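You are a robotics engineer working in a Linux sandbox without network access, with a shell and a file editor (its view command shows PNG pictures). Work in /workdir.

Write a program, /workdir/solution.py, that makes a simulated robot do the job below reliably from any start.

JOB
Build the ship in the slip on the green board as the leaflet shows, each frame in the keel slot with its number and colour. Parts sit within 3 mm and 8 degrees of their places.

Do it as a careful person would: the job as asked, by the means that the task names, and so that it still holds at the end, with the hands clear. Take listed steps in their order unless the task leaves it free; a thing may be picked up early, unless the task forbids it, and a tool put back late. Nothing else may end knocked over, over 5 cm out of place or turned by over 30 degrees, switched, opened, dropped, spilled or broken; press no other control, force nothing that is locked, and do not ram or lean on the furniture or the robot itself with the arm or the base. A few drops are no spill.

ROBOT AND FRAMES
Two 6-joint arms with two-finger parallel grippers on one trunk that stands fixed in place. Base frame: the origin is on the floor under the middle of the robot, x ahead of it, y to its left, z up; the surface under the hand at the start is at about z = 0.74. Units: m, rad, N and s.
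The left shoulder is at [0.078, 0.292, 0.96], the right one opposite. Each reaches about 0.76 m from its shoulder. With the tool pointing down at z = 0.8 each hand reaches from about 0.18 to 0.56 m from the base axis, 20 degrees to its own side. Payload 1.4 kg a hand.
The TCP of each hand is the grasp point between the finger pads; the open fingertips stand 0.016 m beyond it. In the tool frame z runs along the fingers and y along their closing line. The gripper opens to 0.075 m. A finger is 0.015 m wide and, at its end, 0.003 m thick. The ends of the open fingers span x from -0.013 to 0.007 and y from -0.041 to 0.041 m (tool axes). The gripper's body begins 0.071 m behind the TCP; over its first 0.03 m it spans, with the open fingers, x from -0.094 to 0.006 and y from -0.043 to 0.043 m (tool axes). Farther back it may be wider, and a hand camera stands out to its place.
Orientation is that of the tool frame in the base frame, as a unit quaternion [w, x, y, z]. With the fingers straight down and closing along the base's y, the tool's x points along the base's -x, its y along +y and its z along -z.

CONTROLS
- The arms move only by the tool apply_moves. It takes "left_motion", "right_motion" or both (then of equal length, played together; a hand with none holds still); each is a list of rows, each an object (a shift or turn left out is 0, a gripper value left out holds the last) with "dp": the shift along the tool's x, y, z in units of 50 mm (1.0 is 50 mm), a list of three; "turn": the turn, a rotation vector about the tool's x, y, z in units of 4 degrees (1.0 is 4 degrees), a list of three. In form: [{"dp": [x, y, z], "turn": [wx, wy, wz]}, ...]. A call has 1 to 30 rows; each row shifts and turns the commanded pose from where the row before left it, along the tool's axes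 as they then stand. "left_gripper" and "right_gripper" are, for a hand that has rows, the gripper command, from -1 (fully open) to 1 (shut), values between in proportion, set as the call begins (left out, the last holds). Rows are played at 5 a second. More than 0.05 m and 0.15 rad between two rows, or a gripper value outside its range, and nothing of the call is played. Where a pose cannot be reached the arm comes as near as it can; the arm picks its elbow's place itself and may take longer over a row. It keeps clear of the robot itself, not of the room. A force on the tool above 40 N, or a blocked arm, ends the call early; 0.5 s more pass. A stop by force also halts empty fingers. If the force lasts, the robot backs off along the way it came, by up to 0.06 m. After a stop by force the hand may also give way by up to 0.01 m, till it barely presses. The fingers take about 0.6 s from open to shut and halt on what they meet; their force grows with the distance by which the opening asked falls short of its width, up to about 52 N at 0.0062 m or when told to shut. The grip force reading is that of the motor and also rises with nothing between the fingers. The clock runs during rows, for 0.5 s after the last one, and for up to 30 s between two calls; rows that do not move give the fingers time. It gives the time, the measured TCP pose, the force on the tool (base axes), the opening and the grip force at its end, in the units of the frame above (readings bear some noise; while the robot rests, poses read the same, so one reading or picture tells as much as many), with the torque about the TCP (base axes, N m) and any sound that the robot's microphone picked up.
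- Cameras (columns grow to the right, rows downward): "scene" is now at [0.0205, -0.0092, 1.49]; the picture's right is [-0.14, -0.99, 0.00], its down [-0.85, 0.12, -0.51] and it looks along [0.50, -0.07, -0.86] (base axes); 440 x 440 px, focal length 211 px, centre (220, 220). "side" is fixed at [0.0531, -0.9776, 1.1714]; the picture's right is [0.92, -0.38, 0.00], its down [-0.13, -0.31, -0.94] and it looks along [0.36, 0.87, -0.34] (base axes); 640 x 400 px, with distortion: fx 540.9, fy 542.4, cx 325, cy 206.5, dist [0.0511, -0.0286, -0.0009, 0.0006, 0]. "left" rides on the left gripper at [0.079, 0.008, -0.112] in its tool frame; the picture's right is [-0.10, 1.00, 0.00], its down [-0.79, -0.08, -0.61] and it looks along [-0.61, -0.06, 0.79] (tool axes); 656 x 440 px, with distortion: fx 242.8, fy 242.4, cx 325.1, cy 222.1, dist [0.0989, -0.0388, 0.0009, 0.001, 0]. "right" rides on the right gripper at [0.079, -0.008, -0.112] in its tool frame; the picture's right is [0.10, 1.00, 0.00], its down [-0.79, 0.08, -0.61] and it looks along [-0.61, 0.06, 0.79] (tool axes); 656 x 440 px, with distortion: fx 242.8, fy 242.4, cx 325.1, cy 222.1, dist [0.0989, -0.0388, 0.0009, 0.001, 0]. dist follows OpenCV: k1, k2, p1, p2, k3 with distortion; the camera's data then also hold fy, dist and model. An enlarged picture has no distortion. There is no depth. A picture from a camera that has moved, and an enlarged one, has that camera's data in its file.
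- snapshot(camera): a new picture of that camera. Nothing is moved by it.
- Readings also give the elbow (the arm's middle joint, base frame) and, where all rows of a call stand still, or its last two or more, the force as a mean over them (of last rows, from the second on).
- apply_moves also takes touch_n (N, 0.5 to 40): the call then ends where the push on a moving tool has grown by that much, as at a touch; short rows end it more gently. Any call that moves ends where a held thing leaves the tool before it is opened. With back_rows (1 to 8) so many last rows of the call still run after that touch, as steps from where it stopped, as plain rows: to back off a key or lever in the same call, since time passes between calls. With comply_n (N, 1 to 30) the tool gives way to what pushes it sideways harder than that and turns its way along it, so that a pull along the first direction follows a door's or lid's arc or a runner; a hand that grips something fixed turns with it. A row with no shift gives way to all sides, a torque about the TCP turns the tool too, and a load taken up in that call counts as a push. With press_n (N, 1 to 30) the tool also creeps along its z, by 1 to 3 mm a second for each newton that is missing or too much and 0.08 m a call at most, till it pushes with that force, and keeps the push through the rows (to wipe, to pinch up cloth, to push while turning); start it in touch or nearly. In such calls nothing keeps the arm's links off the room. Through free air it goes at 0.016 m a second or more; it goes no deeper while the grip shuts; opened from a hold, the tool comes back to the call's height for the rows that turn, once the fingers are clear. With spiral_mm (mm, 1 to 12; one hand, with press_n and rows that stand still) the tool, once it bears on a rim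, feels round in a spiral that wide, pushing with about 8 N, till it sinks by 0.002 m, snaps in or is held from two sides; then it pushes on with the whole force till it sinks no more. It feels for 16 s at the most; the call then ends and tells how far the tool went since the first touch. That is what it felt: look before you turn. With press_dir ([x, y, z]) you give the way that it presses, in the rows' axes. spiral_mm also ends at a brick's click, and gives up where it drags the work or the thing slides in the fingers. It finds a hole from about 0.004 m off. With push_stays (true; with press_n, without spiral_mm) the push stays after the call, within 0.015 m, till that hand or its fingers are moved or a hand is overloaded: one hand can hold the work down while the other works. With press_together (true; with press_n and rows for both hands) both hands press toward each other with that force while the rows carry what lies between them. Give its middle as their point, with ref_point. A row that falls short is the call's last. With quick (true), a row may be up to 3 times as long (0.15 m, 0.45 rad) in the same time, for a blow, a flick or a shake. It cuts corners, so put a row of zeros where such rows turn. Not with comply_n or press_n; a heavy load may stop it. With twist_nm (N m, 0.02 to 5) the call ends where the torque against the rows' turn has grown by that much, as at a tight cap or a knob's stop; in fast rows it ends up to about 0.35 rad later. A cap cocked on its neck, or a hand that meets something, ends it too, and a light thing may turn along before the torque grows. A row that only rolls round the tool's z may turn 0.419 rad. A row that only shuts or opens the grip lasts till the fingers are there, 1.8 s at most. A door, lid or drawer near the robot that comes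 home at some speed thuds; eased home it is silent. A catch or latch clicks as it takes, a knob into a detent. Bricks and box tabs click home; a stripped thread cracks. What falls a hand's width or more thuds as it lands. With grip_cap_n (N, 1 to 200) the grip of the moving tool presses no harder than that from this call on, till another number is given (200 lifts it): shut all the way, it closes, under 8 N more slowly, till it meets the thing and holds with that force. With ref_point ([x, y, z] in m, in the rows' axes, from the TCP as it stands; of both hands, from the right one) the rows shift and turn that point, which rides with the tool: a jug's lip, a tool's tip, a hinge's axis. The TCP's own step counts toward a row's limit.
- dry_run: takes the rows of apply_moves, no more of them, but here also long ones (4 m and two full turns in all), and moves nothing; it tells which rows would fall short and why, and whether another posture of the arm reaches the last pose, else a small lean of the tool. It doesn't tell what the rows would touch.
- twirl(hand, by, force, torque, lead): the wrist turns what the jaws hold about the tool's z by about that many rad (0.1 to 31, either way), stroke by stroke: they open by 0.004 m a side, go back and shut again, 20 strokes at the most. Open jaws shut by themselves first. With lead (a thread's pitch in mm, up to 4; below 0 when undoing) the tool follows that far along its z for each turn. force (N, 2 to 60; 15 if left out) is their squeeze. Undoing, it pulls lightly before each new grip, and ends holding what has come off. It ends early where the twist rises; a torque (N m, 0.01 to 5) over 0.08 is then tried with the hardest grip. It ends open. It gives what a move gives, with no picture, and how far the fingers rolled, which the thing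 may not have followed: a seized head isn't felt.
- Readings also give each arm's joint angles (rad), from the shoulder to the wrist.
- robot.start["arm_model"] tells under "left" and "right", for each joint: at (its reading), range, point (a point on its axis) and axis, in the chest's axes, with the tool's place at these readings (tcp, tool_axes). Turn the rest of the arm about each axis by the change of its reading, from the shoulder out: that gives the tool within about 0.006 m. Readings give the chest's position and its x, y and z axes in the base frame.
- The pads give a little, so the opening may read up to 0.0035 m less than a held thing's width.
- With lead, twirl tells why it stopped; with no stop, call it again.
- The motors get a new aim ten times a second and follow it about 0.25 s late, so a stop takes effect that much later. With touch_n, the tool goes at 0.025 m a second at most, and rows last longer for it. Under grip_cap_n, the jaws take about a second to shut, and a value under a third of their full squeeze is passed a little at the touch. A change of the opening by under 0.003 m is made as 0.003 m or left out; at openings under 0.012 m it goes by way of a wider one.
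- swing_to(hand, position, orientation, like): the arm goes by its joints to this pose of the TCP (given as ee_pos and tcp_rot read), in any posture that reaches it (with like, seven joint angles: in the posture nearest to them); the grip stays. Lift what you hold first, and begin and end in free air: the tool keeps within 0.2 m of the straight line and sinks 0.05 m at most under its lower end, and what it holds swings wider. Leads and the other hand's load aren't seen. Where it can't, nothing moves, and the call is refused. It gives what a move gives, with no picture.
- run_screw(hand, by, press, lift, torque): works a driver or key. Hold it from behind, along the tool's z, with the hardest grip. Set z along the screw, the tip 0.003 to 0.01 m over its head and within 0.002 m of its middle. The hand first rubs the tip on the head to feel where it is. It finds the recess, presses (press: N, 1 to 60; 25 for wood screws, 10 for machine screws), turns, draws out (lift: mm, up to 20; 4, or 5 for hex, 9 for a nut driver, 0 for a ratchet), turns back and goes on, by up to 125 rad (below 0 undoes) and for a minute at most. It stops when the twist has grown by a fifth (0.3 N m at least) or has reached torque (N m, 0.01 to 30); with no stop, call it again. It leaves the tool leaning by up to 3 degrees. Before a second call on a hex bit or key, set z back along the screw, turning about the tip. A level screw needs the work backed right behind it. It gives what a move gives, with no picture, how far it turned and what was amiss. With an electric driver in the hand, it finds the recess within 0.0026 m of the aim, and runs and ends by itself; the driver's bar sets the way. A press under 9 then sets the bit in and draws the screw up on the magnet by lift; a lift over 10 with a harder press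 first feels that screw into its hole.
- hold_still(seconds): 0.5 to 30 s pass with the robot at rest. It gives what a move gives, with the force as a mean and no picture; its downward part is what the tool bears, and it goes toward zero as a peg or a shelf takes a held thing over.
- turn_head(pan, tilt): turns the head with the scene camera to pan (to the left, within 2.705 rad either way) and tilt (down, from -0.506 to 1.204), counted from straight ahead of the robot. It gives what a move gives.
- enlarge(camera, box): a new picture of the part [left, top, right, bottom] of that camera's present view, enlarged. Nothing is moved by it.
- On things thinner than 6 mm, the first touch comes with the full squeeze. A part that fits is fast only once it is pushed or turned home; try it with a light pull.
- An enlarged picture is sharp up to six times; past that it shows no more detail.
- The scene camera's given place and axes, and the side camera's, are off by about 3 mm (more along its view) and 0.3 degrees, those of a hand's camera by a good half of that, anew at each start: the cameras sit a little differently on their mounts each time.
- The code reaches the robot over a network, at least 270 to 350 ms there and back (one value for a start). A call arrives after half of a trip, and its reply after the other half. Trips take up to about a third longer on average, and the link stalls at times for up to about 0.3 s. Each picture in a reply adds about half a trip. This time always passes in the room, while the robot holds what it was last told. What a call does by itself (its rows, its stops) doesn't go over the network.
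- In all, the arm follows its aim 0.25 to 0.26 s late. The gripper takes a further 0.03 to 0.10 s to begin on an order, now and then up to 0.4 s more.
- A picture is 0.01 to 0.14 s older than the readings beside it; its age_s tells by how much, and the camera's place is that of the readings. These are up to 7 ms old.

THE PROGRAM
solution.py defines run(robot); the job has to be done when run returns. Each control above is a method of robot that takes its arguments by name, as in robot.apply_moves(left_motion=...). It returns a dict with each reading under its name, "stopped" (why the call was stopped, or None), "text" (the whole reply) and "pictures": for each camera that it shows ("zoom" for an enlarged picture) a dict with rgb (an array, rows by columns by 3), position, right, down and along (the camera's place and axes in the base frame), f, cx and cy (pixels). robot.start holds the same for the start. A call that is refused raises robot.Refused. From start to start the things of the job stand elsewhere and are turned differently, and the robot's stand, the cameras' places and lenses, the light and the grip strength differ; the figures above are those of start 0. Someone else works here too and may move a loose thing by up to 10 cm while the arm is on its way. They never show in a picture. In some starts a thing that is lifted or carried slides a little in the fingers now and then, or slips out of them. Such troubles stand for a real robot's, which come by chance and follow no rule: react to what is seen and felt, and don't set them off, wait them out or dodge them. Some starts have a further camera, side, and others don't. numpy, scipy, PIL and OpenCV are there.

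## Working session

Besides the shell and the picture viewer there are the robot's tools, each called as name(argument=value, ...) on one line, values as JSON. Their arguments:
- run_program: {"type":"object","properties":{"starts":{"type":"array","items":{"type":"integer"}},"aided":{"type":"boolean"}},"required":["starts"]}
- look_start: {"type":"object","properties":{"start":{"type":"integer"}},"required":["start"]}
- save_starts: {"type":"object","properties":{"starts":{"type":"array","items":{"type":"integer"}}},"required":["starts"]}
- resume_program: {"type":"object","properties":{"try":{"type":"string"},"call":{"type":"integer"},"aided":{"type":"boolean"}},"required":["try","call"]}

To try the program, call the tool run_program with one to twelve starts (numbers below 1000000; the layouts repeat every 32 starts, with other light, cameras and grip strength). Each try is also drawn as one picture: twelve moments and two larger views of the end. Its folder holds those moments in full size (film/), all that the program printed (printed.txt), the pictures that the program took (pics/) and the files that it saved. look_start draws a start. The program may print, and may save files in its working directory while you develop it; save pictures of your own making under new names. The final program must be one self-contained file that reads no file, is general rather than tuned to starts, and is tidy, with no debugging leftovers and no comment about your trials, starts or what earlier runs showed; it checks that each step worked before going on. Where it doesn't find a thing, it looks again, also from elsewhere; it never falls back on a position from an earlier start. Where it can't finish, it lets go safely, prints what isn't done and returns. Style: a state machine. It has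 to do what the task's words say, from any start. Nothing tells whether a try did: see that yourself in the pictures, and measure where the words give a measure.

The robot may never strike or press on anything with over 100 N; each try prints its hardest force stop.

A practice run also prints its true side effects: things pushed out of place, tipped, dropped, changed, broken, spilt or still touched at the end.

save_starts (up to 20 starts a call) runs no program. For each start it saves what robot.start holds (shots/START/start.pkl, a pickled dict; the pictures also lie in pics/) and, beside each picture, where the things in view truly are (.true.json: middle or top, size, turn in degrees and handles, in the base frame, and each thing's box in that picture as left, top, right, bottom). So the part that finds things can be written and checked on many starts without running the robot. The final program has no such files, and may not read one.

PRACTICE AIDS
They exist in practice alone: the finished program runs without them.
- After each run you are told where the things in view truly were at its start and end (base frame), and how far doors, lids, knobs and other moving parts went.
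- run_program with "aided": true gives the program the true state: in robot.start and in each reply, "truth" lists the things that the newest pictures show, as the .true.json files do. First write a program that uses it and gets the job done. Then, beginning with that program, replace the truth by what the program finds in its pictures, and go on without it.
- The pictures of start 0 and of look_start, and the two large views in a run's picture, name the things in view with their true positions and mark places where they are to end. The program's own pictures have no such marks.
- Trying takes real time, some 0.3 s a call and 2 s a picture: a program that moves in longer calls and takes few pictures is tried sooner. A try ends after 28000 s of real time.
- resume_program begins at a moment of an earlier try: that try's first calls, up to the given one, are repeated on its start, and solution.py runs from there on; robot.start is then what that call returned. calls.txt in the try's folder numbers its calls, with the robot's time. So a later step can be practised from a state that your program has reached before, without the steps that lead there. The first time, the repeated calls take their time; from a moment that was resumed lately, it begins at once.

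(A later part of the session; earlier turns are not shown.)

```bash
cd /workdir && cat src/50_arm.py src/55_room.py
```

```text
# ----------------------------------------------------------------------------- arms

def reading_pose(reply, hand):
    w, x, y, z = reply[hand + "_tcp_rot"]
    return pose(reply[hand + "_ee_pos"], Rotation.from_quat([x, y, z, w]).as_matrix())


class Linkage:
    """One arm's joints, and how its true pose differs from what the motors read.

    The difference is learnt from the pictures: an offset for each joint, a shift of the whole arm,
    a twist of the tool, and the sag of three joints.
    """
    JOINTS = [0, 1, 3, 4, 5, 6]
    DOUBT = np.r_[np.array([1, 1.5, 1.5, 4, 3, 4]) * DEG, [0.03] * 3, [0.003] * 3, [0.4 * DEG] * 3, 0.02, 0.04, 0.06]
    SCATTER = np.diag(np.r_[[0.001] * 3, [0.25 * DEG] * 3] ** 2)

    def __init__(self, start, hand):
        model = start["arm_model"][hand]
        chest = pose(start["chest position"], square_up(np.array(start["chest axes"]).T))
        self.zero = np.array(model["at"])[self.JOINTS]
        self.low, self.high = np.array(model["range"])[self.JOINTS].T
        self.points = apply(chest, np.array(model["point"])[self.JOINTS])
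        self.axes = unit(np.array(model["axis"])[self.JOINTS]) @ chest[:3, :3].T
        self.tool = chest @ pose(model["tcp"], square_up(np.array(model["tool_axes"]).T))
        self.cross = skew(self.axes)
        self.error, self.doubt = np.zeros(len(self.DOUBT)), np.diag(self.DOUBT ** 2)
        self.learn(self.zero, self.tool, np.diag([0.009 ** 2] * 3 + [1.0] * 3))

    def chain(self, q):
        """The tool's pose, and each joint's axis and a point on it."""
        angle = (q - self.zero)[..., None, None]
        turns = np.eye(3) + np.sin(angle) * self.cross + (1 - np.cos(angle)) * (self.cross @ self.cross)
        links = pose(self.points - (turns @ self.points[..., None])[..., 0], turns)
        frames = np.stack(list(itertools.accumulate(np.moveaxis(links, -3, 0), np.matmul)), -3)
        axes = (frames[..., :3, :3] @ self.axes[..., None])[..., 0]
        points = (frames[..., :3, :3] @ self.points[..., None])[..., 0] + frames[..., :3, 3]
        return frames[..., 5, :, :] @ self.tool, axes, points

    def read_pose(self, q):
        return self.chain(q)[0]

    def true_chain(self, q, error):
        T, axes, points = self.chain(q)
        levers = (points[..., 5:, :] + T[..., None, :3, 3]) / 2 - points[..., 1:4, :]
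        bent = q + error[..., :6]
        bent[..., 1:4] += error[..., 15:] * np.cross(axes[..., 1:4, :], levers)[..., 2]
        T, axes, points = self.chain(bent)
        return shifted(T, error[..., 6:9]) @ twist_pose(error[..., 9:15]), axes, points + error[..., None, 6:9]

    def true_pose(self, q):
        return self.true_chain(q, self.error)[0]

    def sensitivity(self, q):
        nudged = self.true_chain(q, self.error + 1e-5 * np.eye(len(self.error)))[0]
        return pose_twist(inv(self.true_pose(q)) @ nudged).T / 1e-5

    def pose_doubt(self, q):
        slope = self.sensitivity(q)
        return slope @ self.doubt @ slope.T + self.SCATTER

    def learn(self, q, seen, covariance):
        slope = self.sensitivity(q)
        gain = self.doubt @ slope.T @ inv(slope @ self.doubt @ slope.T + covariance + self.SCATTER)
        self.error = self.error + gain @ pose_twist(inv(self.true_pose(q)) @ seen)
        self.doubt = self.doubt - gain @ slope @ self.doubt + np.diag((0.004 * self.DOUBT) ** 2)

    def seeds(self, goals):
        """Postures to start from, with the elbow up and the wrist unflipped."""
        way = goals[:, :3, 3] - 0.15 * goals[:, :3, 2] - 0.044 * goals[:, :3, 0] - self.points[0]
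        q = np.tile([0, 0.4, 1.6, 0.9, np.pi / 2, 0], (len(goals), 1))
        q[:, 0] = np.arctan2(way[:, 1], way[:, 0]) * self.axes[0, 2]
        twist = inv(self.read_pose(q)) @ goals
        roll = np.arctan2(twist[:, 1, 0] - twist[:, 0, 1], twist[:, 0, 0] + twist[:, 1, 1])
        q[:, 5] = np.clip(roll * (self.axes[5] @ self.tool[:3, 2]), self.low[5], self.high[5])
        return q

    def solve(self, goals, seeds=None, true=True):
        """For a stack of tool poses, the joint readings that come nearest, and which of them get there."""
        q = self.seeds(goals) if seeds is None else np.array(np.broadcast_to(seeds, (len(goals), 6)))
        weight, size, active = np.array([1, 1, 1, 0.2, 0.2, 0.2]), np.full(len(q), np.inf), np.arange(len(q))
        for step in range(30):
            T, axes, points = self.true_chain(q[active], self.error) if true else self.chain(q[active])
            miss = weight * np.c_[(goals[active] - T)[:, :3, 3], rot_vector((goals[active] @ inv(T))[:, :3, :3])]
            last, size[active] = size[active], norm(miss, axis=1)
            going = (size[active] > 2e-5) & ((step < 6) | (size[active] < 0.95 * last))
            active, miss = active[going], miss[going]
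            if not len(active):
                break
            slope = np.concatenate([np.cross(axes, T[:, None, :3, 3] - points), axes], 2)[going] * weight
            damping = (1e-5 + 0.1 * size[active, None, None] ** 2) * np.eye(6)
            change = np.linalg.solve(slope @ slope.swapaxes(1, 2) + damping, slope @ miss[..., None])[..., 0]
            change /= np.maximum(1, 2 * np.abs(change).max(1, keepdims=True))
            q[active] = np.clip(q[active] + change, self.low, self.high)
        return q, size < 2e-4


class Arm:
    """One arm with its hand and camera: where it is, and the calls that move it."""
    FULL_OPENING = 0.075
    ROW_UNITS = np.repeat([0.05, 4 * DEG], 3)
    WIND_UP = np.array([1, 0, 0, 0, 1, 1]) * 0.6 * DEG      # takes up the slack in the joints that bear no weight
    CREEP = 0.0015                          # the length of a row in slow moves

    def __init__(self, robot, hand):
        self.robot, self.hand, self.side = robot, hand, 1 if hand == "left" else -1
        self.linkage = Linkage(robot.start, hand)
        self.lens = robot.start["pictures"][hand]
        self.tool = Node(pose())
        self.camera = Node(inv(reading_pose(robot.start, hand)) @ camera_pose(self.lens), self.tool)
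        self.fingers = [Body(finger_shape(side), pose(), self.tool) for side in (1, -1)]
        self.finger_skins = [np.vstack([fine[fine[:, 2] > -0.01], finger.shape.skin(0.008)])
                             for finger in self.fingers for fine in [finger.shape.skin(0.003)]]
        self.palm_skin = palm_shape().skin(0.013)
        self.drift = pose()                 # what the last picture showed beyond the linkage's model
        self.fresh = True                   # no picture has been taken since the last long move
        self.lag = np.zeros(6)              # how far the soft joints trail the command as the hand comes down
        self.command = None
        self.parked = self.calibrated = False
        self.read(robot.start)

    def read(self, reply):
        seed = np.array(reply[self.hand + "_joint angles"])[Linkage.JOINTS]
        self.q = self.linkage.solve(reading_pose(reply, self.hand)[None], seed, true=False)[0][0]
        self.width = reply[self.hand + "_grip_width"]
        self.tool.local = self.linkage.true_pose(self.q) @ self.drift
        for finger, side in zip(self.fingers, (1, -1)):
            finger.local = pose((0, side * self.width / 2, 0))

    def doubt(self):
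        """The leeway of the tool's pose before a picture is fitted."""
        if self.fresh:
            return 1.3 * np.linalg.cholesky(self.linkage.pose_doubt(self.q))
        return leeway(0.0008, 0.25 * DEG)

    def trust(self, covariance):
        """Takes over the tool's pose as a picture has just shown it."""
        if self.fresh:
            self.linkage.learn(self.q, self.tool.local, covariance)
        self.drift, self.fresh = inv(self.linkage.true_pose(self.q)) @ self.tool.local, False

    def park_pose(self):
        return pose((0.14, self.side * 0.6, 0.99), tool_turn(self.side * 75 * DEG, 15 * DEG))

    def skin(self, width):
        spread = [skin + (0, side * width / 2, 0) for skin, side in zip(self.finger_skins, (1, -1))]
        return np.vstack(spread + [self.palm_skin])

    def view(self, points=None):
        """A picture from the hand's camera: the whole one, or an enlarged part that holds the points."""
        size = np.array(self.lens["rgb"].shape[1::-1])
        low, high = np.zeros(2), size
        if points is not None:
            seen = apply(inv(self.camera.pose), points)
            uv = self.lens["f"] * seen[:, :2] / np.maximum(seen[:, 2:], 0.02) + (self.lens["cx"], self.lens["cy"])
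            low, high = np.clip(uv.min(0) - 12, 0, size), np.clip(uv.max(0) + 12, 0, size)
        half = size * np.clip(np.max((high - low) / size), 0.3, 1) / 2
        middle = np.clip((low + high) / 2, half, size - half)
        box = np.rint(np.r_[middle - half, middle + half]).astype(int).tolist()
        return View(self.robot.enlarge(camera=self.hand, box=box)["pictures"]["zoom"], self.camera)

    def swing(self, T):
        """Goes to a pose by the robot's own means, after which its command is known exactly."""
        x, y, z, w = Rotation.from_matrix(T[:3, :3]).as_quat()
        reply = self.robot.swing_to(hand=self.hand, position=T[:3, 3].tolist(), orientation=[w, x, y, z])
        self.command, self.drift, self.fresh = T, pose(), True
        self.read(reply)

    def play(self, joints, opening=None):
        """One row for each of the postures; with an opening, the fingers are set as the rows begin."""
        self.parked = False
        for first in range(0, len(joints), 30):
            rows, command = [], self.command
            for T in self.linkage.read_pose(joints[first:first + 30]):
                step = np.round(pose_twist(inv(command) @ T) / self.ROW_UNITS, 3)
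                command = command @ twist_pose(step * self.ROW_UNITS)
                rows.append({"dp": step[:3].tolist(), "turn": step[3:].tolist()})
            call = {self.hand + "_motion": rows}
            if opening is not None:
                call[self.hand + "_gripper"] = float(1 - 2 * min(opening / self.FULL_OPENING, 1))
            reply = self.robot.apply_moves(**call)
            self.command = command
            self.read(reply)
            if reply["stopped"]:
                self.command = reading_pose(reply, self.hand)
                raise Trouble(f"the {self.hand} arm was stopped: {reply['stopped']}")

    def aim(self):
        return self.linkage.solve(self.command[None], self.q, true=False)[0][0]

    def follow(self, postures, pace=1.0, opening=None):
        """Goes through postures that lie close together, starting and ending gently."""
        postures = np.vstack([self.aim(), postures])
        poses = self.linkage.read_pose(postures)
        shift, turn = pose_gap(poses[:-1], poses[1:])
        way = np.r_[0, np.cumsum(np.maximum(shift / 0.042, turn / 0.12) + 1e-9)] / pace
        speeds = np.ones(int(way[-1]) + 3)
        speeds[[0, -2, -1]] = 0.45, 0.55, 0.2
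        marks = np.cumsum(speeds) / speeds.sum() * way[-1]
        self.play(np.stack([np.interp(marks, way, joint) for joint in postures.T], 1), opening)

    def postures(self, poses):
        """Joint readings for tool poses near the present one."""
        q = self.linkage.solve(poses @ inv(self.drift), self.q)[0]
        if pose_gap(self.linkage.true_pose(q) @ self.drift, poses)[0].max() > 0.006:
            raise Trouble(f"the {self.hand} arm cannot reach that far")
        return q

    def aimed_pose(self):
        return self.linkage.true_pose(self.aim() - self.lag) @ self.drift

    def line(self, start, end, step):
        """Commands for a straight move in steps of about that length, which ends gently."""
        shift, turn = pose_gap(start, end)
        speeds = np.r_[np.ones(1 + int(max(shift, 0.2 * turn) / step)), 0.5]
        return self.postures(blend(start, end, np.cumsum(speeds) / speeds.sum())) + self.lag

    def glide(self, T, step):
        self.play(self.line(self.aimed_pose(), T, step))

    def lower(self, T, height=0.012):
        """Comes slowly down to a pose in free air, so that the joints trail the way they will farther down."""
        start = self.aimed_pose()
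        top = raised(T, max(height, start[2, 3] - T[2, 3]))
        up = np.vstack([self.line(start, top, 0.006), self.line(top, raised(T, height), 0.006)])
        down = self.line(raised(T, height), T, self.CREEP)
        wound = np.r_[np.linspace(0, 1, len(up)) ** 3, np.linspace(1, 0, len(down) + 1)[1:]]
        self.play(np.vstack([up, down]) + wound[:, None] * self.WIND_UP)
        self.lag += 0.6 * np.clip(self.aim() - self.q - self.lag, -0.7 * DEG, 0.7 * DEG)

    def travel(self, path, pace, opening=None):
        """A long move, after which nothing that the last picture showed holds any more."""
        self.drift, self.fresh = pose(), True
        self.follow(path[1:] + self.lag, pace, opening)

    def circle(self, T, radius):
        """Commands a level spiral round a pose, out to the radius and back in."""
        radii = radius * np.r_[np.linspace(0.25, 1, 16), np.linspace(1, 0, 8), 0]
        angles = np.arange(len(radii)) * 2 * np.pi / 6.5 + RNG.uniform(0, 2 * np.pi)
        self.play(self.postures(shifted(T, radii[:, None] * np.c_[np.cos(angles), np.sin(angles), 0 * angles])) + self.lag)

    def set_fingers(self, opening):
        self.play(np.tile(self.aim(), (4, 1)), opening)


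# ----------------------------------------------------------------------------- room to move

class Relief:
    """The height of everything on the bench, grown by a row of margins, and the robot's own beam."""
    MARGINS = np.array([0, 1, 2, 3, 5, 8, 12, 18])
    CORNER, SIZE = np.array([-0.1, -0.9]), (950, 1700)

    def __init__(self, board, bodies):
        x, y = np.ogrid[:self.SIZE[0], :self.SIZE[1]]
        x, y = x + (self.CORNER[0] - board[0, 3]) / MM, y + (self.CORNER[1] - board[1, 3]) / MM
        leaflet = np.clip(1.6 * (x - 150), 0, 270) * (np.abs(y) < 260)
        clutter = 50.0 * ((y < -590) | (y > 495))
        heights = (np.maximum(leaflet, clutter) + board[2, 3] / MM - BOARD_THICK).astype(np.float32)
        tops = []
        for body in bodies:
            T, shape = body.pose, body.shape
            for k in np.flatnonzero(shape.normals @ T[2, :3] > 0.01):
                points = apply(T, shape.points[shape.first[k]:shape.first[k + 1]])
                tops.append((points[:, 2].max() / MM, np.split((points[:, :2] - self.CORNER) / MM, shape.cuts[k])))
        drawn = np.zeros(self.SIZE, np.float32)
        for height, loops in sorted(tops, key=lambda top: top[0]):
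            cv2.fillPoly(drawn, [np.rint(8 * loop[:, ::-1]).astype(np.int32) for loop in loops], height, shift=3)
        layers = [np.maximum(heights, drawn)]
        for grow in np.diff(self.MARGINS).tolist():
            disc = cv2.getStructuringElement(cv2.MORPH_ELLIPSE, (2 * grow + 1, 2 * grow + 1))
            layers.append(cv2.dilate(layers[-1], disc) + grow)
        self.layers = cv2.merge(layers).reshape(-1, len(layers))

    def clearance(self, points):
        """For each set of points, the largest of the margins that it keeps, or -1, in mm."""
        cell = np.clip(np.rint((points[..., :2] - self.CORNER) / MM).astype(int), 0, np.array(self.SIZE) - 1)
        over = points[..., 2:].astype(np.float32) / MM > self.layers[cell[..., 0] * self.SIZE[1] + cell[..., 1]]
        return np.r_[-1, self.MARGINS][over.all(-2).sum(-1)]


SHELF = shelf_shape()


def robot_gap(points, joints):
    """For each set of points, how far it keeps from the beam and from the arm's own upper links, in mm."""
    beam = norm(np.maximum(np.maximum(SHELF.low - points, points - SHELF.high), 0), axis=-1)
    shoulder, upper = joints[..., 1:2, :], joints[..., 2:3, :] - joints[..., 1:2, :]
    share = np.clip(np.sum((points - shoulder) * upper, -1) / np.sum(upper ** 2, -1), -0.3, 1)
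    link = norm(points - shoulder - share[..., None] * upper, axis=-1) - 0.045
    return np.minimum(beam, link).min(-1) / MM


def link_points(joints):
    """Points on the underside of the forearm and the wrist."""
    centres = np.stack([(joints[:, 2] + joints[:, 3]) / 2, joints[:, 3], joints[:, 4]], 1)
    ring = 0.04 * np.array([(1, 0, -0.5), (-1, 0, -0.5), (0, 1, -0.5), (0, -1, -0.5), (0, 0, -1)])
    return (centres[:, :, None] + ring).reshape(len(joints), -1, 3)


def room_at(arm, q, skin, relief):
    """For each posture, the clearance from the things on the bench and from the robot itself."""
    T, _, joints = arm.linkage.true_chain(q, arm.linkage.error)
    points = apply(T, skin)
    return relief.clearance(np.concatenate([points, link_points(joints)], 1)), robot_gap(points, joints)


def strain(linkage, q):
    """How awkward each posture is: near full stretch or near a joint's stop."""
    joints = linkage.chain(q)[2]
    stretch = norm(joints[:, 3] - joints[:, 1], axis=1)
    spare = np.minimum(q - linkage.low, linkage.high - q).min(1)
    cost = np.maximum((stretch - 0.46) / 0.03, 0) ** 2 + np.maximum((0.25 - spare) / 0.1, 0) ** 2
    return np.where((stretch > 0.508) | (spare < 0.06), np.inf, cost)


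def find_path(arm, goal, skin, relief):
    """Postures from the present one to `goal` that keep clear: straight, or lifted and bowed aside."""
    linkage, ends = arm.linkage, np.array([arm.q, goal])
    poses = linkage.true_pose(ends)
    tops = np.r_[np.arange(poses[:, 2, 3].min(), 1.06, 0.015), RNG.uniform(poses[:, 2, 3].min(), 1.06, 150)]
    shifts = RNG.normal(0, 0.05, (len(tops), 2, 3)) * (np.arange(len(tops)) >= len(tops) - 150)[:, None, None]
    shifts[..., 2] = np.maximum(tops[:, None] - poses[:, 2, 3], 0)
    vias = linkage.solve(shifted(poses, shifts).reshape(-1, 4, 4), np.tile(ends, (len(tops), 1)))[0].reshape(-1, 2, 6)
    routes = np.concatenate([np.tile(ends[:1], (len(tops), 1, 1)), vias, np.tile(ends[1:], (len(tops), 1, 1))], 1)
    lengths = 0.5 * np.abs(np.diff(routes, axis=1)).max(2)
    end_room = room_at(arm, ends, skin, relief)
    for margin, robot_margin in ((18, 30), (12, 20), (5, 10)):
        for index in np.argsort(lengths.sum(1) + norm(shifts[..., :2], axis=2).sum(1)):
            way = np.r_[0, np.cumsum(lengths[index] + 1e-9)]
            marks = np.linspace(0, way[-1], 3 + int(way[-1] / 0.012))
            path = np.stack([np.interp(marks, way, joint) for joint in routes[index].T], 1)
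            slack = np.maximum(np.c_[marks, way[-1] - marks] - 0.02, 0) * 150 - 2
            needs = [np.minimum((room + slack).min(1), most) for room, most in zip(end_room, (margin, robot_margin))]
            if all((room >= need[sample]).all() for sample in (slice(2, None, 5), slice(None))
                   for room, need in zip(room_at(arm, path[sample], skin, relief), needs)):
                return path
    raise Trouble(f"there is no clear way for the {arm.hand} arm")
```

```bash
cd /workdir && cat src/40_vision.py src/60_find.py
```

```text
# ----------------------------------------------------------------------------- seeing
# The models are drawn as a camera would see them, and their poses are changed until the drawn
# edges and grid lines lie on those of the pictures.

TINT_SPREAD = np.array([0.5, 0.2, 0.22], np.float32)    # how far a surface may stray from its colour
TINT_STEP = np.array([0.2, 0.09, 0.11], np.float32)     # a step in colour that makes a fair edge


def tint(rgb):
    """Log brightness and two log colour ratios."""
    r, g, b = np.moveaxis(np.log(np.maximum(rgb, 0) + np.float32(10)), -1, 0)
    return np.stack([0.4 * r + 0.45 * g + 0.15 * b, r - g, b - g], -1)


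def shade(up):
    """Share of a surface's colour that shows, by the upward part of its normal."""
    return np.array([0.56, 0.56, 0.5]) + np.where(up > 0, 0.46, 0.12)[:, None] * up[:, None]


def camera_pose(picture):
    axes = np.array([picture["right"], picture["down"], picture["along"]]).T
    return pose(picture["position"], square_up(axes))


class View:
    """An undistorted picture and the camera node that took it."""

    def __init__(self, picture, camera):
        self.camera = camera
        self.f, self.centre = picture["f"], np.array([picture["cx"], picture["cy"]]) - 0.5
        self.rgb = cv2.GaussianBlur(np.asarray(picture["rgb"], np.float32), (0, 0), 0.6)
        self.height, self.width = self.rgb.shape[:2]
        self.gain = None

    def pixels(self, seen):
        return self.f * seen[..., :2] / np.maximum(seen[..., 2:], 1e-3) + self.centre

    def project(self, points):
        return self.pixels(apply(inv(self.camera.pose), points))

    def around(self, points, margin):
        """The piece of the view that shows the points, with a margin in pixels."""
        uv, size = self.project(points), np.array([self.width, self.height])
        low = np.clip(uv.min(0) - margin, 0, size - 8).astype(int)
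        high = np.clip(uv.max(0) + margin, low + 8, size).astype(int)
        piece = copy.copy(self)
        piece.rgb, piece.centre = self.rgb[low[1]:high[1], low[0]:high[0]], self.centre - low
        piece.width, piece.height = high - low
        return piece

    def inside(self, uv, margin=0):
        return ((uv >= margin) & (uv <= np.array([self.width, self.height]) - 1 - margin)).all(-1)

    def sample(self, uv, image=None):
        return cv2.remap(self.rgb if image is None else image, uv.astype(np.float32), None, cv2.INTER_LINEAR,
                         borderMode=cv2.BORDER_REPLICATE)


def cut_near(loop, near=0.02):
    out = []
    for a, b in zip(loop, np.roll(loop, -1, 0)):
        if a[2] >= near:
            out.append(a)
        if (a[2] >= near) != (b[2] >= near):
            out.append(a + (b - a) * (near - a[2]) / (b[2] - a[2]))
    return np.array(out).reshape(-1, 3)


class Drawing:
    """Bodies as a view should show them: per pixel the face, and per face its colour and body."""

    def __init__(self, view, bodies):
        self.view = view
        self.nearness = np.zeros((view.height, view.width), np.float32)
        self.face = np.zeros((view.height, view.width), np.int32)
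        colours, owners = [np.zeros((1, 3))], [[-1]]
        to_camera, count = inv(view.camera.pose), 1
        for index, body in enumerate(bodies):
            T, shape = body.pose, body.shape
            self.paint(shape, to_camera @ T, count)
            colours.append(shape.colours * shade(shape.normals @ T[2, :3]))
            owners.append([index] * len(shape.normals))
            count += len(shape.normals)
        self.colours, self.owners = np.vstack(colours).astype(np.float32), np.concatenate(owners)
        if view.gain is None:
            view.gain = self.exposure()

    def paint(self, shape, T, offset):
        view, first = self.view, shape.first[:-1]
        seen, normals = apply(T, shape.points), shape.normals @ T[:3, :3].T
        plane = np.sum(seen[first] * normals, 1)
        uv = view.pixels(seen)
        near, far = np.minimum.reduceat(seen[:, 2], first), np.maximum.reduceat(seen[:, 2], first)
        low, high = np.minimum.reduceat(uv, first), np.maximum.reduceat(uv, first)
        size = np.array([view.width, view.height])
        shown = (plane < -1e-6) & (far > 0.02) & (((high >= 0) & (low < size)).all(1) | (near < 0.02))
        for k in np.flatnonzero(shown):
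            span = slice(shape.first[k], shape.first[k + 1])
            if near[k] < 0.02:
                loops = [view.pixels(cut_near(loop)) for loop in np.split(seen[span], shape.cuts[k])]
                loops = [loop for loop in loops if len(loop)]
                low[k], high[k] = np.vstack(loops).min(0), np.vstack(loops).max(0)
            else:
                loops = np.split(uv[span], shape.cuts[k]) if len(shape.cuts[k]) else [uv[span]]
            x0, y0 = max(int(low[k, 0]), 0), max(int(low[k, 1]), 0)
            x1, y1 = min(int(high[k, 0]) + 2, view.width), min(int(high[k, 1]) + 2, view.height)
            if x1 <= x0 or y1 <= y0:
                continue
            mask = np.zeros((y1 - y0, x1 - x0), np.uint8)
            cv2.fillPoly(mask, [np.rint((loop - (x0, y0)) * 8).astype(np.int32) for loop in loops], 1, shift=3)
            a, b, c = (normals[k] / plane[k]).tolist()
            xs = (np.arange(x0, x1, dtype=np.float32) - float(view.centre[0])) * (a / view.f)
            ys = (np.arange(y0, y1, dtype=np.float32) - float(view.centre[1])) * (b / view.f) + c
            nearness = np.clip(xs + ys[:, None], float(1 / far[k]), float(1 / max(near[k], 0.02)))
            front = (nearness > self.nearness[y0:y1, x0:x1]) & mask.view(bool)
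            np.copyto(self.nearness[y0:y1, x0:x1], nearness, where=front)
            np.copyto(self.face[y0:y1, x0:x1], offset + k, where=front)

    def exposure(self):
        """Per colour, how much brighter the picture is than the drawing."""
        drawn, seen = self.colours[self.face[::4, ::4]].reshape(-1, 3), self.view.rgb[::4, ::4].reshape(-1, 3)
        alike = (drawn.sum(1) > 200) & (np.abs(tint(drawn) - tint(seen)) < (0.9, 0.3, 0.35)).all(1)
        if alike.sum() < 200:
            return np.ones(3, np.float32)
        return np.median((seen[alike] + 5) / (drawn[alike] + 5), 0).astype(np.float32)

    def at(self, uv):
        x, y = np.clip(np.rint(uv).astype(int), 0, (self.view.width - 1, self.view.height - 1)).T
        return self.face[y, x], 1 / np.maximum(self.nearness[y, x], 1e-3)


def points_along(view, T, starts, ends, spacing):
    """Points spread over the segments, `spacing` pixels apart: own place, pixel, direction and depth."""
    a, b = apply(T, starts), apply(T, ends)
    length = norm(b - a, axis=1)
    depth = np.maximum(np.minimum(a[:, 2], b[:, 2]), 0.1)
    counts = np.floor(length * view.f / depth / 2 + RNG.random(len(a))).astype(int)
    which = np.repeat(np.arange(len(a)), counts)
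    share = ((np.arange(len(which)) - np.repeat(np.cumsum(counts) - counts, counts) + 0.5) / counts[which])[:, None]
    own = starts[which] + share * (ends - starts)[which]
    seen = apply(T, own)
    uv = view.pixels(seen)
    step = view.pixels(seen + ((b - a)[which] / counts[which, None])) - uv
    run = np.floor(np.cumsum(np.minimum(norm(step, axis=1), spacing)) / spacing)
    keep = (np.diff(run, prepend=0) > 0) & (seen[:, 2] > 0.03) & view.inside(uv, 4)
    return own[keep], uv[keep], unit(step[keep]), seen[keep, 2]


class Marks:
    """Points on one body's edges or grid lines, with the places across them where the picture has the like."""
    CHOICES = 4

    def __init__(self, drawing, index, body, reach, printed):
        view, shape = drawing.view, body.shape
        self.view, self.body, self.printed = view, body, printed
        T = inv(view.camera.pose) @ body.pose
        if printed:
            own, uv, along, depth = points_along(view, T, shape.lines[:, 0], shape.lines[:, 1], 22)
        else:
            edges = shape.edges
            sight = inv(T)[:3, 3] - edges[:, :3]
            front_a, front_b = np.sum(sight * edges[:, 6:9], 1) > 0, np.sum(sight * edges[:, 9:12], 1) > 0
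            edges = edges[np.where(edges[:, 12] > 0, front_a != front_b, front_a | front_b)]
            span = norm(shape.high - shape.low) * view.f / max(T[2, 3], 0.1)
            own, uv, along, depth = points_along(view, T, edges[:, :3], edges[:, 3:6], np.clip(span / 40, 3, 9))
        across = np.c_[-along[:, 1], along[:, 0]]
        (face_a, depth_a), (face_b, depth_b) = drawing.at(uv - 2 * across), drawing.at(uv + 2 * across)
        mine_a, mine_b = drawing.owners[face_a] == index, drawing.owners[face_b] == index
        tint_a, tint_b = tint(drawing.colours[face_a]), tint(drawing.colours[face_b])
        contrast = norm((tint_b - tint_a) / TINT_STEP, axis=1)
        if printed:
            keep = mine_a & mine_b & (view.f * 0.02 / depth > 12)
        else:
            clear = np.minimum(depth_a, depth_b) > depth * (1 - 5 / view.f) - 0.0005
            keep = clear & (mine_a | mine_b) & (contrast > 0.9) & (np.minimum(face_a, face_b) > 0)
        self.own, self.uv, self.across, self.depth = own[keep], uv[keep], across[keep], depth[keep]
        if len(self.own):
            steps = int(np.clip(reach * view.f / np.median(self.depth), 2.5, 60)) + 4
            self.search(along[keep], tint_a[keep], tint_b[keep], steps)

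    def search(self, along, tint_a, tint_b, steps):
        view = self.view
        offsets = np.arange(-steps, steps + 1)
        line = self.uv[:, None] + offsets[None, :, None] * self.across[:, None]
        slides = (-4, -2, 0, 2, 4) if self.printed else (-1.5, 0, 1.5)
        profile = sum(view.sample(line + slide * along[:, None]) for slide in slides) / (len(slides) * view.gain)
        colour = tint(profile)
        if self.printed:
            before, after = colour[:, :-6], colour[:, 6:]
            light = colour[..., 0]
            response = (light[:, 2:-4] + 2 * light[:, 3:-3] + light[:, 4:-2]) / 4 - (before + after)[..., 0] / 2
            strength = np.clip((light[:, 3:-3] - np.maximum(before, after)[..., 0] - 0.02) / 0.08, 0, 1)
        else:
            before, after = colour[:, 1:-5], colour[:, 5:-1]
            response = norm(profile[:, 4:-2] - profile[:, 2:-4], axis=2)
            expected = (tint_b - tint_a) / TINT_STEP
            size = norm(expected, axis=1, keepdims=True)
            step = np.sum((colour[:, 4:-2] - colour[:, 2:-4]) / TINT_STEP * (expected / size)[:, None], 2)
            strength = np.clip((step - 0.15) / (0.35 * np.minimum(size, 4)), 0, 1)
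        stray = (((before - tint_a[:, None]) / TINT_SPREAD) ** 2 + ((after - tint_b[:, None]) / TINT_SPREAD) ** 2)
        strength = strength / (1 + (stray.sum(2) / 5) ** 2)
        left, middle, right = response[:, :-2], response[:, 1:-1], response[:, 2:]
        strength = strength[:, 1:-1] * ((middle > left) & (middle >= right)) * view.inside(line[:, 4:-4], 2)
        place = offsets[4:-4] + 0.5 * (left - right) / np.minimum(left - 2 * middle + right, -1e-6)
        best = np.argsort(-strength, axis=1)[:, :self.CHOICES]
        self.strength = np.take_along_axis(strength, best, 1)
        self.offset = np.where(self.strength > 0, np.take_along_axis(place, best, 1), 0)

    def slope(self, node):
        """How the marks move across themselves, in pixels, for a twist of the node in its own axes."""
        sign = int(self.body.rides_on(node)) - int(self.view.camera.rides_on(node))
        if sign == 0:
            return np.zeros((len(self.own), 6))
        ray = (self.uv - self.view.centre) / self.view.f
        push = np.c_[self.across, -np.sum(self.across * ray, 1)] * (self.view.f / self.depth)[:, None]
        to_node = inv(node.pose)
        push = push @ (to_node @ self.view.camera.pose)[:3, :3].T
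        return sign * np.c_[push, np.cross(apply(to_node @ self.body.pose, self.own), push)]

    def misses(self):
        return self.offset - np.sum((self.view.project(apply(self.body.pose, self.own)) - self.uv) * self.across, 1)[:, None]

    def agreement(self):
        """For each mark, from 0 to 1, how well the picture bears it out."""
        width = np.maximum(1.0, 0.0003 * self.view.f / self.depth)[:, None]
        return np.max(np.minimum(2 * self.strength, 1) * np.exp(-0.5 * (self.misses() / width) ** 2), 1)


def leeway(shift, turn, pivot=(0, 0, 0), axes=np.eye(3)):
    """The twists by which a node may well be off: shifts along `axes` and turns about them through `pivot`."""
    shift, turn = axes * np.broadcast_to(shift, 3), axes * np.broadcast_to(turn, 3)
    return np.block([[shift, skew(pivot) @ turn], [np.zeros((3, 3)), turn]])


class Fit:
    """Moves the nodes in `free` (node: leeway) until the bodies in `watched` match the views."""

    def __init__(self, views, bodies, watched, free, reaches, starts=24):
        self.free = free
        self.base = {node: node.local for node in free}
        self.spans = dict(zip(free, np.split(np.arange(sum(b.shape[1] for b in free.values())),
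                                             np.cumsum([b.shape[1] for b in free.values()]))))
        self.x = np.zeros(sum(len(span) for span in self.spans.values()))
        self.spread = np.eye(len(self.x))
        for stage, reach in enumerate(reaches):
            self.marks = []
            for view in views:
                drawing = Drawing(view, bodies)
                for body in watched:
                    for printed in (False, True)[:1 + bool(len(body.shape.lines))]:
                        marks = Marks(drawing, bodies.index(body), body, reach, printed)
                        if len(marks.own):
                            self.marks.append(marks)
            if self.marks and free:
                self.solve(reach, starts if stage == 0 else 1)

    def solve(self, reach, starts):
        marks = self.marks
        slope = np.vstack([np.hstack([m.slope(node) @ basis for node, basis in self.free.items()]) for m in marks])
        offset = np.vstack([m.offset for m in marks]) + (slope @ self.x)[:, None]
        strength = np.vstack([m.strength for m in marks])
        per_metre = np.concatenate([m.view.f / m.depth for m in marks])
        fine = np.hypot(0.5, 0.00012 * per_metre)
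        x = self.x + RNG.standard_normal((starts, len(self.x))) * (np.arange(starts) > 0)[:, None]
        widest = reach / (4 if starts > 1 else 2.5)
        for blur in np.r_[np.geomspace(widest, 0.0001, 10), 0, 0, 0]:
            width = np.hypot(fine, blur * per_metre)
            miss = offset - (x @ slope.T)[:, :, None]
            like = strength * np.exp(-0.5 * (miss / width[:, None]) ** 2)
            share = like / (like.sum(2, keepdims=True) + 0.1)
            weight = 0.25 / width ** 2
            normal = np.einsum("sn,ni,nj->sij", share.sum(2) * weight, slope, slope, optimize=True) + np.eye(x.shape[1])
            x = np.linalg.solve(normal, ((np.sum(share * offset, 2) * weight) @ slope)[..., None])[..., 0]
        best = np.argmax(0.25 * np.log(like.sum(2) + 0.1).sum(1) - 0.5 * np.sum(x * x, 1))
        self.x, self.spread = x[best], inv(normal[best])
        for node, basis in self.free.items():
            node.local = self.base[node] @ twist_pose(basis @ self.x[self.spans[node]])

    def undo(self):
        for node, local in self.base.items():
            node.local = local

    def covariance(self, node):
        span = self.spans[node]
        return self.free[node] @ self.spread[np.ix_(span, span)] @ self.free[node].T

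    def support(self, bodies=None, view=None, printed=None):
        """The share of the marks that the pictures bear out, and how many marks there are."""
        values = [m.agreement() for m in self.marks if (bodies is None or m.body in bodies)
                  and view in (None, m.view) and printed in (None, m.printed)]
        values = np.concatenate(values) if values else np.zeros(0)
        return values.sum() / (len(values) + 3), len(values)


def match_colours(view, bodies, tool, basis):
    """Moves a tool that may be far off, within its leeway, until its camera sees the drawn colours."""
    drawing = Drawing(view, bodies)
    uv = RNG.random((2500, 2)) * (view.width - 1, view.height - 1)
    face, depth = drawing.at(uv)
    fixed = np.array([not body.rides_on(tool) for body in bodies] + [False])
    keep = fixed[drawing.owners[face]]
    points = (np.c_[(uv - view.centre) / view.f, np.ones(len(uv))] * depth[:, None])[keep]
    expected = tint(drawing.colours[face[keep]])
    free = (fixed[drawing.owners[drawing.face]] | (drawing.face == 0)).astype(np.float32)
    seen = tint(cv2.GaussianBlur(view.rgb, (0, 0), 1.5) / view.gain)
    mount, middle, spread = view.camera.local, np.zeros(6), np.eye(6)
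    for count in (1200, 500, 400, 300, 300, 300, 300):
        tries = RNG.multivariate_normal(middle, spread, count)
        uv = view.pixels(apply(inv(twist_pose(tries @ basis.T) @ mount) @ mount, points))
        weight = view.inside(uv) * view.sample(uv, free)
        stray = np.sum(((view.sample(uv, seen) - expected) / TINT_SPREAD) ** 2, 2)
        score = np.sum(weight / (1 + stray / 3), 1) / (weight.sum(1) + 20) - 0.0005 * np.sum(tries ** 2, 1)
        best = tries[np.argsort(-score)[:30]]
        middle, spread = best.mean(0), 1.5 * np.cov(best.T)
    tool.local = tool.local @ twist_pose(basis @ middle)


# ----------------------------------------------------------------------------- finding

BOARD_LEVEL = 0.745


def guess_board(view):
    """The pose of the green board to about a centimetre, and how well the picture fits it."""
    cell = 0.005
    grid = np.stack(np.meshgrid(np.arange(-0.1, 1, cell), np.arange(-1, 1, cell), [BOARD_LEVEL], indexing="ij"), -1)[:, :, 0]
    uv = view.project(grid)
    colour = tint(view.sample(uv))
    green = (colour[..., 1] < -0.2) & (colour[..., 2] < 0.02)
    wood = (colour[..., 1] > 0.05) & (colour[..., 2] < -0.15)
    evidence = (view.inside(uv) * (green - 0.5 * wood)).astype(np.float32)
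    x, y = np.ogrid[-0.235:0.2351:cell, -0.46:0.4601:cell]
    on_board = (x > BOARD_X[0] * MM) & (x < BOARD_X[1] * MM) & (np.abs(y) < BOARD_Y[1] * MM)
    pattern = np.where(on_board, 1, -1.0 * (x < BOARD_X[1] * MM + 0.03)).astype(np.float32) / on_board.sum()
    score = cv2.filter2D(evidence, -1, pattern, borderType=cv2.BORDER_CONSTANT)
    return pose(grid[np.unravel_index(np.argmax(score), score.shape)]), score.max()


def joined(tiles):
    """One picture out of enlarged pictures that a camera took from one place."""
    f = tiles[0]["f"]
    lows = np.array([(-tile["cx"], -tile["cy"]) for tile in tiles]) * [[f / tile["f"]] for tile in tiles]
    sizes = np.array([tile["rgb"].shape[1::-1] for tile in tiles]) * [[f / tile["f"]] for tile in tiles]
    origin = lows.min(0)
    size = np.rint((lows + sizes).max(0) - origin).astype(int)
    rgb = np.zeros((size[1], size[0], 3), np.uint8)
    for tile, low in zip(tiles, lows):
        scale = f / tile["f"]
        warp = np.c_[scale * np.eye(2), low - origin + (scale - 1) / 2]
        cv2.warpAffine(tile["rgb"], warp, size.tolist(), rgb, cv2.INTER_LINEAR, cv2.BORDER_TRANSPARENT)
    return dict(tiles[0], rgb=rgb, cx=-origin[0], cy=-origin[1])


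def density(stray, spread):
    spread = np.array(spread, np.float32)
    return np.exp(-0.5 * np.sum((stray / spread) ** 2, -1)) / (15.7 * spread.prod())


class Evidence:
    """Tells where a part's colours would explain a view better than the known bodies do."""
    ODD = 0.03                                           # density of colours that nothing explains

    def __init__(self, view, bodies):
        drawing = Drawing(view, bodies)
        seen = tint(cv2.GaussianBlur(view.rgb, (0, 0), 1.0) / view.gain)
        stray, owners = seen - tint(drawing.colours)[drawing.face], drawing.owners[drawing.face]
        for index in np.flatnonzero(np.bincount(owners[owners >= 0]) > owners.size / 20):
            stray[owners == index] -= np.median(stray[::3, ::3][owners[::3, ::3] == index], 0)
        shadow = np.array([0.3, 0, 0], np.float32)
        usual = 0.7 * density(stray, (0.15, 0.06, 0.07)) + 0.3 * density(stray + shadow, (0.35, 0.1, 0.12))
        self.view = view
        self.table = np.dstack([seen, np.log(usual + self.ODD), drawing.nearness]).reshape(-1, 5)

    def gains(self, uv, colours):
        view = self.view
        cell = np.clip(np.rint(uv).astype(int), 0, (view.width - 1, view.height - 1))
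        row = self.table[cell[..., 1] * view.width + cell[..., 0]]
        gain = np.log(density(row[..., :3] - colours, (0.33, 0.11, 0.14)) + self.ODD) - row[..., 3]
        return np.clip(gain / 3, -1, 1) * view.inside(uv), row[..., 4]

    def score(self, part, poses, count):
        """For each pose, the share of the part that is seen, less what is belied or runs on beyond it."""
        shape, view, pick = part.shape, self.view, RNG.permutation(len(part.faces))[:count]
        normals = shape.normals[part.faces[pick]]
        colours = tint(shape.colours[part.faces[pick]] * shade(normals @ poses[0, 2, :3])).astype(np.float32)
        T = (inv(view.camera.pose) @ poses).astype(np.float32)
        seen, middle = apply(T, part.surface[pick].astype(np.float32)), apply(T, shape.middle[None])
        facing = np.maximum(-unit(middle) @ T[:, :3, :3] @ normals.T, 0)[:, 0]
        gains, nearness = self.gains(view.pixels(seen), colours)
        shown = nearness * (seen[..., 2] - 0.003) < 1
        angles = np.arange(12) * np.pi / 6
        ring = 0.55 * norm(shape.high - shape.low) * np.c_[np.cos(angles), np.sin(angles), np.zeros(12)]
        beyond = np.maximum(self.gains(view.pixels(middle + ring), colours.mean(0))[0], 0).mean(1)
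        return np.sum(facing * shown * gains, 1) / (facing.sum(1) + 1e-6) - 0.7 * beyond

    def likely_poses(self, part, rest, board, middle, half, count):
        """The best few poses, apart from each other, for the part resting within a rectangle on the board."""
        size, turns = part.size, part.kind.turns if tilt_of(rest) < 0.1 else 1
        tries = int(np.prod(half) / min(size, 0.1) ** 2 * 4000 / np.clip(turns, 0.1 / size, 16)) + 200
        places = np.c_[middle + half * RNG.uniform(-1, 1, (tries, 2)), RNG.uniform(-np.pi, np.pi, tries)]
        lots = np.array_split(places, 1 + tries // 4000)
        places = places[np.argsort(-np.concatenate([self.score(part, board @ standing(lot) @ rest, 60) for lot in lots]))[:80]]
        for wobble in (1, 0.6, 0.3):
            shifts = RNG.normal(0, wobble * np.array([size / 20, size / 20, min(0.015 / size, 0.4)]), (12, 80, 3))
            shifts[0] = 0
            scores = self.score(part, board @ standing((places + shifts).reshape(-1, 3)) @ rest, 300).reshape(12, 80)
            places, scores = (places + shifts)[scores.argmax(0), np.arange(80)], scores.max(0)
        best = []
        for index in np.argsort(-scores):
            gaps = places[best] - places[index]
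            if ((norm(gaps[:, :2], axis=1) > size / 4) | ((np.cos(gaps[:, 2] * turns) < 0.8) & (turns <= 4))).all():
                best.append(index)
        return board @ standing(places[best[:count]]) @ rest


def over_edge(places):
    """How far points in the board's axes lie outside the board."""
    low, high = np.array([BOARD_X, BOARD_Y]).T * MM
    return np.maximum(low - places[..., :2], places[..., :2] - high).max(-1)


def standing(places):
    """Upright poses in the board's axes for rows of x, y and yaw."""
    heights = -BOARD_THICK * MM * np.clip(over_edge(places) / 0.01, 0, 1)
    return pose(np.c_[places[:, :2], heights], rot(places[:, 2:] * (0, 0, 1)))
```

```bash
cd /workdir && cat src/65_bench.py src/70_plan.py
```

```text
class Workbench:
    """What is known to stand on the bench, and how it is found."""
    WHOLE = np.array([-0.035, -0.03]), np.array([0.215, 0.48])     # middle and half sizes, in the board's axes

    def __init__(self, robot):
        self.robot = robot
        self.board = Body(board_shape(), pose())
        self.slip, self.stands = Body(slip_shape(), pose(), self.board), Body(stands_shape(), pose(), self.board)
        self.landmarks = [self.board, self.slip, self.stands]
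        self.backdrop = [Body(bench_shape(), pose(), self.board), Body(SHELF, pose())]
        self.parts = kit(self.slip)
        self.placed = False

    def known_parts(self, but=None):
        return [part for part in self.parts if part.found and part is not but]

    def bodies(self, but=None):
        return self.landmarks + self.backdrop + self.known_parts(but)

    def relief(self, but=None):
        return Relief(self.board.pose, self.landmarks + self.known_parts(but))

    def head_picture(self, box=None):
        whole = [0, 0, *self.robot.start["pictures"]["scene"]["rgb"].shape[1::-1]]
        return self.robot.enlarge(camera="scene", box=box or whole)["pictures"]["zoom"]

    def face_board(self):
        """Turns the head to the board, and places the board roughly."""
        for pan in (0, -0.6, 0.6):
            self.robot.turn_head(pan=pan, tilt=1.05)
            picture = self.head_picture()
            place, score = guess_board(View(picture, Node(camera_pose(picture))))
            if score > 0.35:
                self.board.local = place
                self.robot.turn_head(pan=float(np.arctan2(place[1, 3], 1)), tilt=1.05)
                return
        raise Trouble("the green board is not in sight")

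    def overview(self):
        """A sharp view of the whole board from the head camera, put together from enlarged pieces."""
        if not self.placed:
            self.face_board()
        picture = self.head_picture()
        camera, side = Node(camera_pose(picture)), picture["rgb"].shape[0]
        middle, half = self.WHOLE
        spots = np.c_[middle + half * RNG.uniform(-1, 1, (2000, 2)), RNG.uniform(0, 0.05, 2000)]
        uv = np.clip(View(picture, camera).project(apply(self.board.pose, spots)), 0, side - 1)
        step = int(side / 5.5)
        origin = (uv.min(0) + uv.max(0) - step * np.ceil(np.ptp(uv, axis=0) / step)) // 2
        corners = np.clip(origin + step * np.unique((uv - origin) // step, axis=0), 0, side - step).astype(int)
        view = View(joined([self.head_picture([*c.tolist(), *(c + step).tolist()]) for c in corners]), camera)
        free = {camera: leeway((0.003, 0.003, 0.005), 0.3 * DEG)}
        if not self.placed:
            free[self.board] = leeway((0.006, 0.006, 0), (0, 0, 0.5 * DEG))
        fit = Fit([view], self.bodies(), [self.board, self.slip], free, [0.015, 0.006, 0.003], 60)
        if min(fit.support([self.board])[0], fit.support([self.slip])[0]) < 0.35:
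            raise Trouble("the board and the slip do not look as they should")
        self.placed = True
        return view

    def resting_leeway(self, part, shift, turn):
        """How a part on the board may be off; one that lies over the board's edge may also be tilted."""
        outside = over_edge(apply(part.local, part.shape.corners))
        tilt = 0.3 * DEG + (outside.min() < 0.002 < outside.max() + 0.004) * min(0.005 / part.size, 7 * DEG)
        pivot = part.shape.middle
        if part.kind.stands and tilt_of(part.pose) < 0.5:
            tilt, pivot = 1.2 * DEG, np.zeros(3)
        sink = 0.0002 + 0.0015 * (outside.max() > -0.002)
        return part.leeway((shift, shift, sink), (tilt, tilt, turn), pivot, part.pose[:3, :3].T)

    def guesses(self, part, evidence, area, fallen):
        """Yields lots of poses that the part may have, with their odds: in a stand, upright, and on a side."""
        if part.kind.stands:
            poses = self.board.pose @ standing(np.c_[part.kind.stands, np.zeros(len(part.kind.stands))] * MM)
            taken = [other.pose[:3, 3] for other in self.known_parts(but=part)]
            poses = [T for T in poses if all(norm(T[:3, 3] - place) > 0.01 for place in taken)]
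            yield 1.35, sorted(poses, key=lambda T: -evidence.score(part, T[None], 2000)[0])[:2]
        for rest in part.rests if fallen else part.rests[:not part.kind.stands]:
            yield 1 - 0.1 * tilt_of(rest), evidence.likely_poses(part, rest, self.board.pose, *area, 5)

    def find(self, part, view, area=WHOLE, others=(), doubtful=True):
        """Looks for a loose part in the view. A doubtful or fallen find counts only if `doubtful` says so."""
        bodies = self.bodies(but=part) + list(others)
        evidence, results = Evidence(view, bodies), [(0, part.pose)]
        for odds, poses in self.guesses(part, evidence, area, doubtful):
            results += [(odds * merit, T) for merit, T in (self.verify(part, T, evidence, bodies) for T in poses)]
            if max(merit for merit, _ in results) > 1.2:
                break
        merit, best = max(results, key=lambda result: result[0])
        part.put(best, self.board)
        part.found = merit > (0.7 if doubtful else 1.2)
        return merit

    def verify(self, part, T, evidence, bodies):
        """Fits the part's edges to the view from a guessed pose; gives the merit of the fit and the pose."""
        part.put(T, self.board)
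        shift = np.clip(part.size / 25, 0.002, 0.006)
        piece = evidence.view.around(apply(T, part.shape.corners), 40)
        free = {part: self.resting_leeway(part, shift, np.clip(0.004 / part.size, 3 * DEG, 10 * DEG))}
        fit = Fit([piece], bodies + [part], [part], free, [3 * shift, 0.003, 0.002], 30)
        support, score = fit.support()[0], evidence.score(part, part.pose[None], 2000)[0]
        return (support > 0.42) * (score > 0.1) * (support + score), part.pose

    def survey(self, view):
        """Looks in the view for all parts that are not yet found, the large ones first."""
        for doubtful in (False, True):
            for part in sorted(self.parts, key=lambda part: (not part.kind.stands, -part.size)):
                if not part.found:
                    self.find(part, view, doubtful=doubtful)


# ----------------------------------------------------------------------------- grips and places

Place = namedtuple("Place", "host local gates")         # a pose on a host, and the heights on the way down to it
Plan = namedtuple("Plan", "cost arm grip width place")
SET_DOWN_GATES = [(6, 6), (0, 0)]
SPARE = 0.010                                           # the fingers open this much wider than the part
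TIGHTNESS = [-1, 0, 1, 2, 3, 5, 8, 12], [np.inf, np.inf, 9, 5, 2.5, 1, 0.3, 0]


def tightness(room):
    return np.array(TIGHTNESS[1] + [0])[np.searchsorted(TIGHTNESS[0], room)]


def tool_costs(arm, tools, skin, relief, lift):
    """How bad each tool pose is for the arm, which has to come down to it from `lift` higher."""
    costs = np.full(len(tools), np.inf)
    which = np.flatnonzero(tools[:, 2, 2] < -0.3)
    seeds = None
    for height in (0, lift):
        if len(which):
            q, reached = arm.linkage.solve(raised(tools[which], height), seeds)
            cost = np.where(reached, strain(arm.linkage, q) / 2, np.inf)
            which, seeds, cost = which[cost < np.inf], q[cost < np.inf], cost[cost < np.inf]
        if len(which):
            room, gap = room_at(arm, seeds, skin, relief)
            cost += tightness(room) + np.where(gap < 8, np.inf, np.maximum(30 - gap, 0) / 8)
            costs[which] = cost + (costs[which] if height else 0)
    costs[np.setdiff1d(np.arange(len(tools)), which)] = np.inf
    return costs


def grip_costs(arm, part, T, relief, wanted):
    """How bad each of the wanted grips is for the arm with the part at T."""
    costs = np.full(part.grips.shape[:3], np.inf)
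    for width in np.unique(part.widths):
        chosen = wanted & (part.widths == width)[:, None]
        costs[chosen] = tool_costs(arm, T @ part.grips[chosen], arm.skin(width + SPARE), relief, 0.04)
    return costs


def own_costs(arm, part, board):
    """How bad each grip is in itself: by its lean and its spot, and by the room that the part leaves the hand."""
    T = raised(board, 0.2)
    relief = Relief(board, [Body(part.shape, T)])
    room = np.stack([relief.clearance(apply(T @ part.grips[:, k], arm.skin(width + SPARE)))
                     for k, width in enumerate(part.widths)], 1)
    spots = norm(part.spots - part.spots[0], axis=1)[:, None, None] / 0.03
    return tightness(room) / 2 + ((LEANS - part.kind.lean) / 20) ** 2 + spots


def best_pairing(part, pick, place, upright):
    """The cheapest grip for taking the part and putting it down: its cost, its index, and the twin it ends as."""
    turns = part.kind.turns if upright else 1
    step = len(part.widths) // turns
    totals = np.stack([pick + np.roll(place, -twin * step, 1) for twin in range(turns)])
    twin, *index = np.unravel_index(np.argmin(totals), totals.shape)
    return totals.min(), tuple(index), twin


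def free_spots(bench, part, relief, near):
    """Yields poses where the part can rest on the board as it now does, the nearest to `near` first."""
    rest = min(part.rests, key=lambda rest: norm(rest[2, :3] - part.pose[2, :3]))
    spots = np.array(list(itertools.product(np.arange(-0.19, 0.12, 0.015), np.arange(-0.4, 0.4, 0.015))))
    spots = spots[np.argsort(norm(apply(bench.board.pose, np.c_[spots, np.zeros(len(spots))])[:, :2] - near, axis=1))]
    taken = {}
    for spot, yaw in itertools.product(spots, np.array([0, 45, -45, 90, -90, 135, -135, 180]) * DEG):
        local = flat_pose(*spot, 0, yaw) @ rest
        if over_edge(apply(local, part.shape.corners)).max() > -0.003:
            continue
        if all(norm(spot - other) > 0.04 for other in taken.setdefault(yaw, [])):
            if relief.clearance(apply(raised(bench.board.pose @ local, 0.013), part.skin)) >= 12:
                taken[yaw].append(spot)
                yield local


def hemmed_in(bench, arms):
    """A loose part that the growing ship would put out of reach, if there is one."""
    finals = {bench.slip: bench.slip.pose}
    for index, part in enumerate(bench.parts):
        if part.found and not part.seated and not part.kind.stands:
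            ship = [Body(other.shape, finals[other]) for other in bench.parts[:index]]
            later = Relief(bench.board.pose, bench.landmarks + ship + [p for p in bench.parts[index + 1:] if p.found])
            own = own_costs(arms[0], part, bench.board.pose)
            then, now = (min((own + grip_costs(arm, part, part.pose, relief, own < np.inf)).min() for arm in arms)
                         for relief in (later, bench.relief(but=part)))
            if then > now + 4:
                return part
        finals[part] = finals[part.host] @ part.seat
    return None


def make_plan(bench, arms, part, aside=False):
    """The arm and the grip that bring the part to its seat, or else to a spot from where another grip can."""
    relief, own = bench.relief(but=part), own_costs(arms[0], part, bench.board.pose)
    picks = {arm: own + grip_costs(arm, part, part.pose, relief, own < np.inf) for arm in arms}
    seats = {arm: grip_costs(arm, part, part.host.pose @ part.seat, relief, own < np.inf) for arm in arms}
    plans = [Plan(np.inf, *[None] * 4)]
    for arm in arms * (not aside):
        cost, index, twin = best_pairing(part, picks[arm], seats[arm], True)
        place = Place(part.host, part.twins(part.seat)[twin], part.kind.gates)
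        plans.append(Plan(cost + 0.7 * arm.parked, arm, part.grips[index], part.widths[index[1]], place))
    first, second = (min(arms, key=lambda arm: (costs[arm] + own).min()) for costs in (picks, seats))
    bound = picks[first].min() + (seats[second] + own).min() + 9
    near = (0.34, 0.12 * (first.side + second.side))
    for local in itertools.islice(free_spots(bench, part, relief, near), 60):
        if min(plan.cost for plan in plans) <= bound + 2:
            break
        between = {arm: grip_costs(arm, part, bench.board.pose @ local, relief, own < np.inf) for arm in {first, second}}
        cost, index, _ = best_pairing(part, picks[first], between[first], False)
        onward = best_pairing(part, own + between[second], seats[second], True)[0]
        plans.append(Plan(cost + onward + 9, first, part.grips[index], part.widths[index[1]],
                          Place(bench.board, local, SET_DOWN_GATES)))
    plan = min(plans, key=lambda plan: plan.cost)
    if plan.cost == np.inf:
        raise Trouble(f"no grip brings the {part.name} to its place")
    return plan
```

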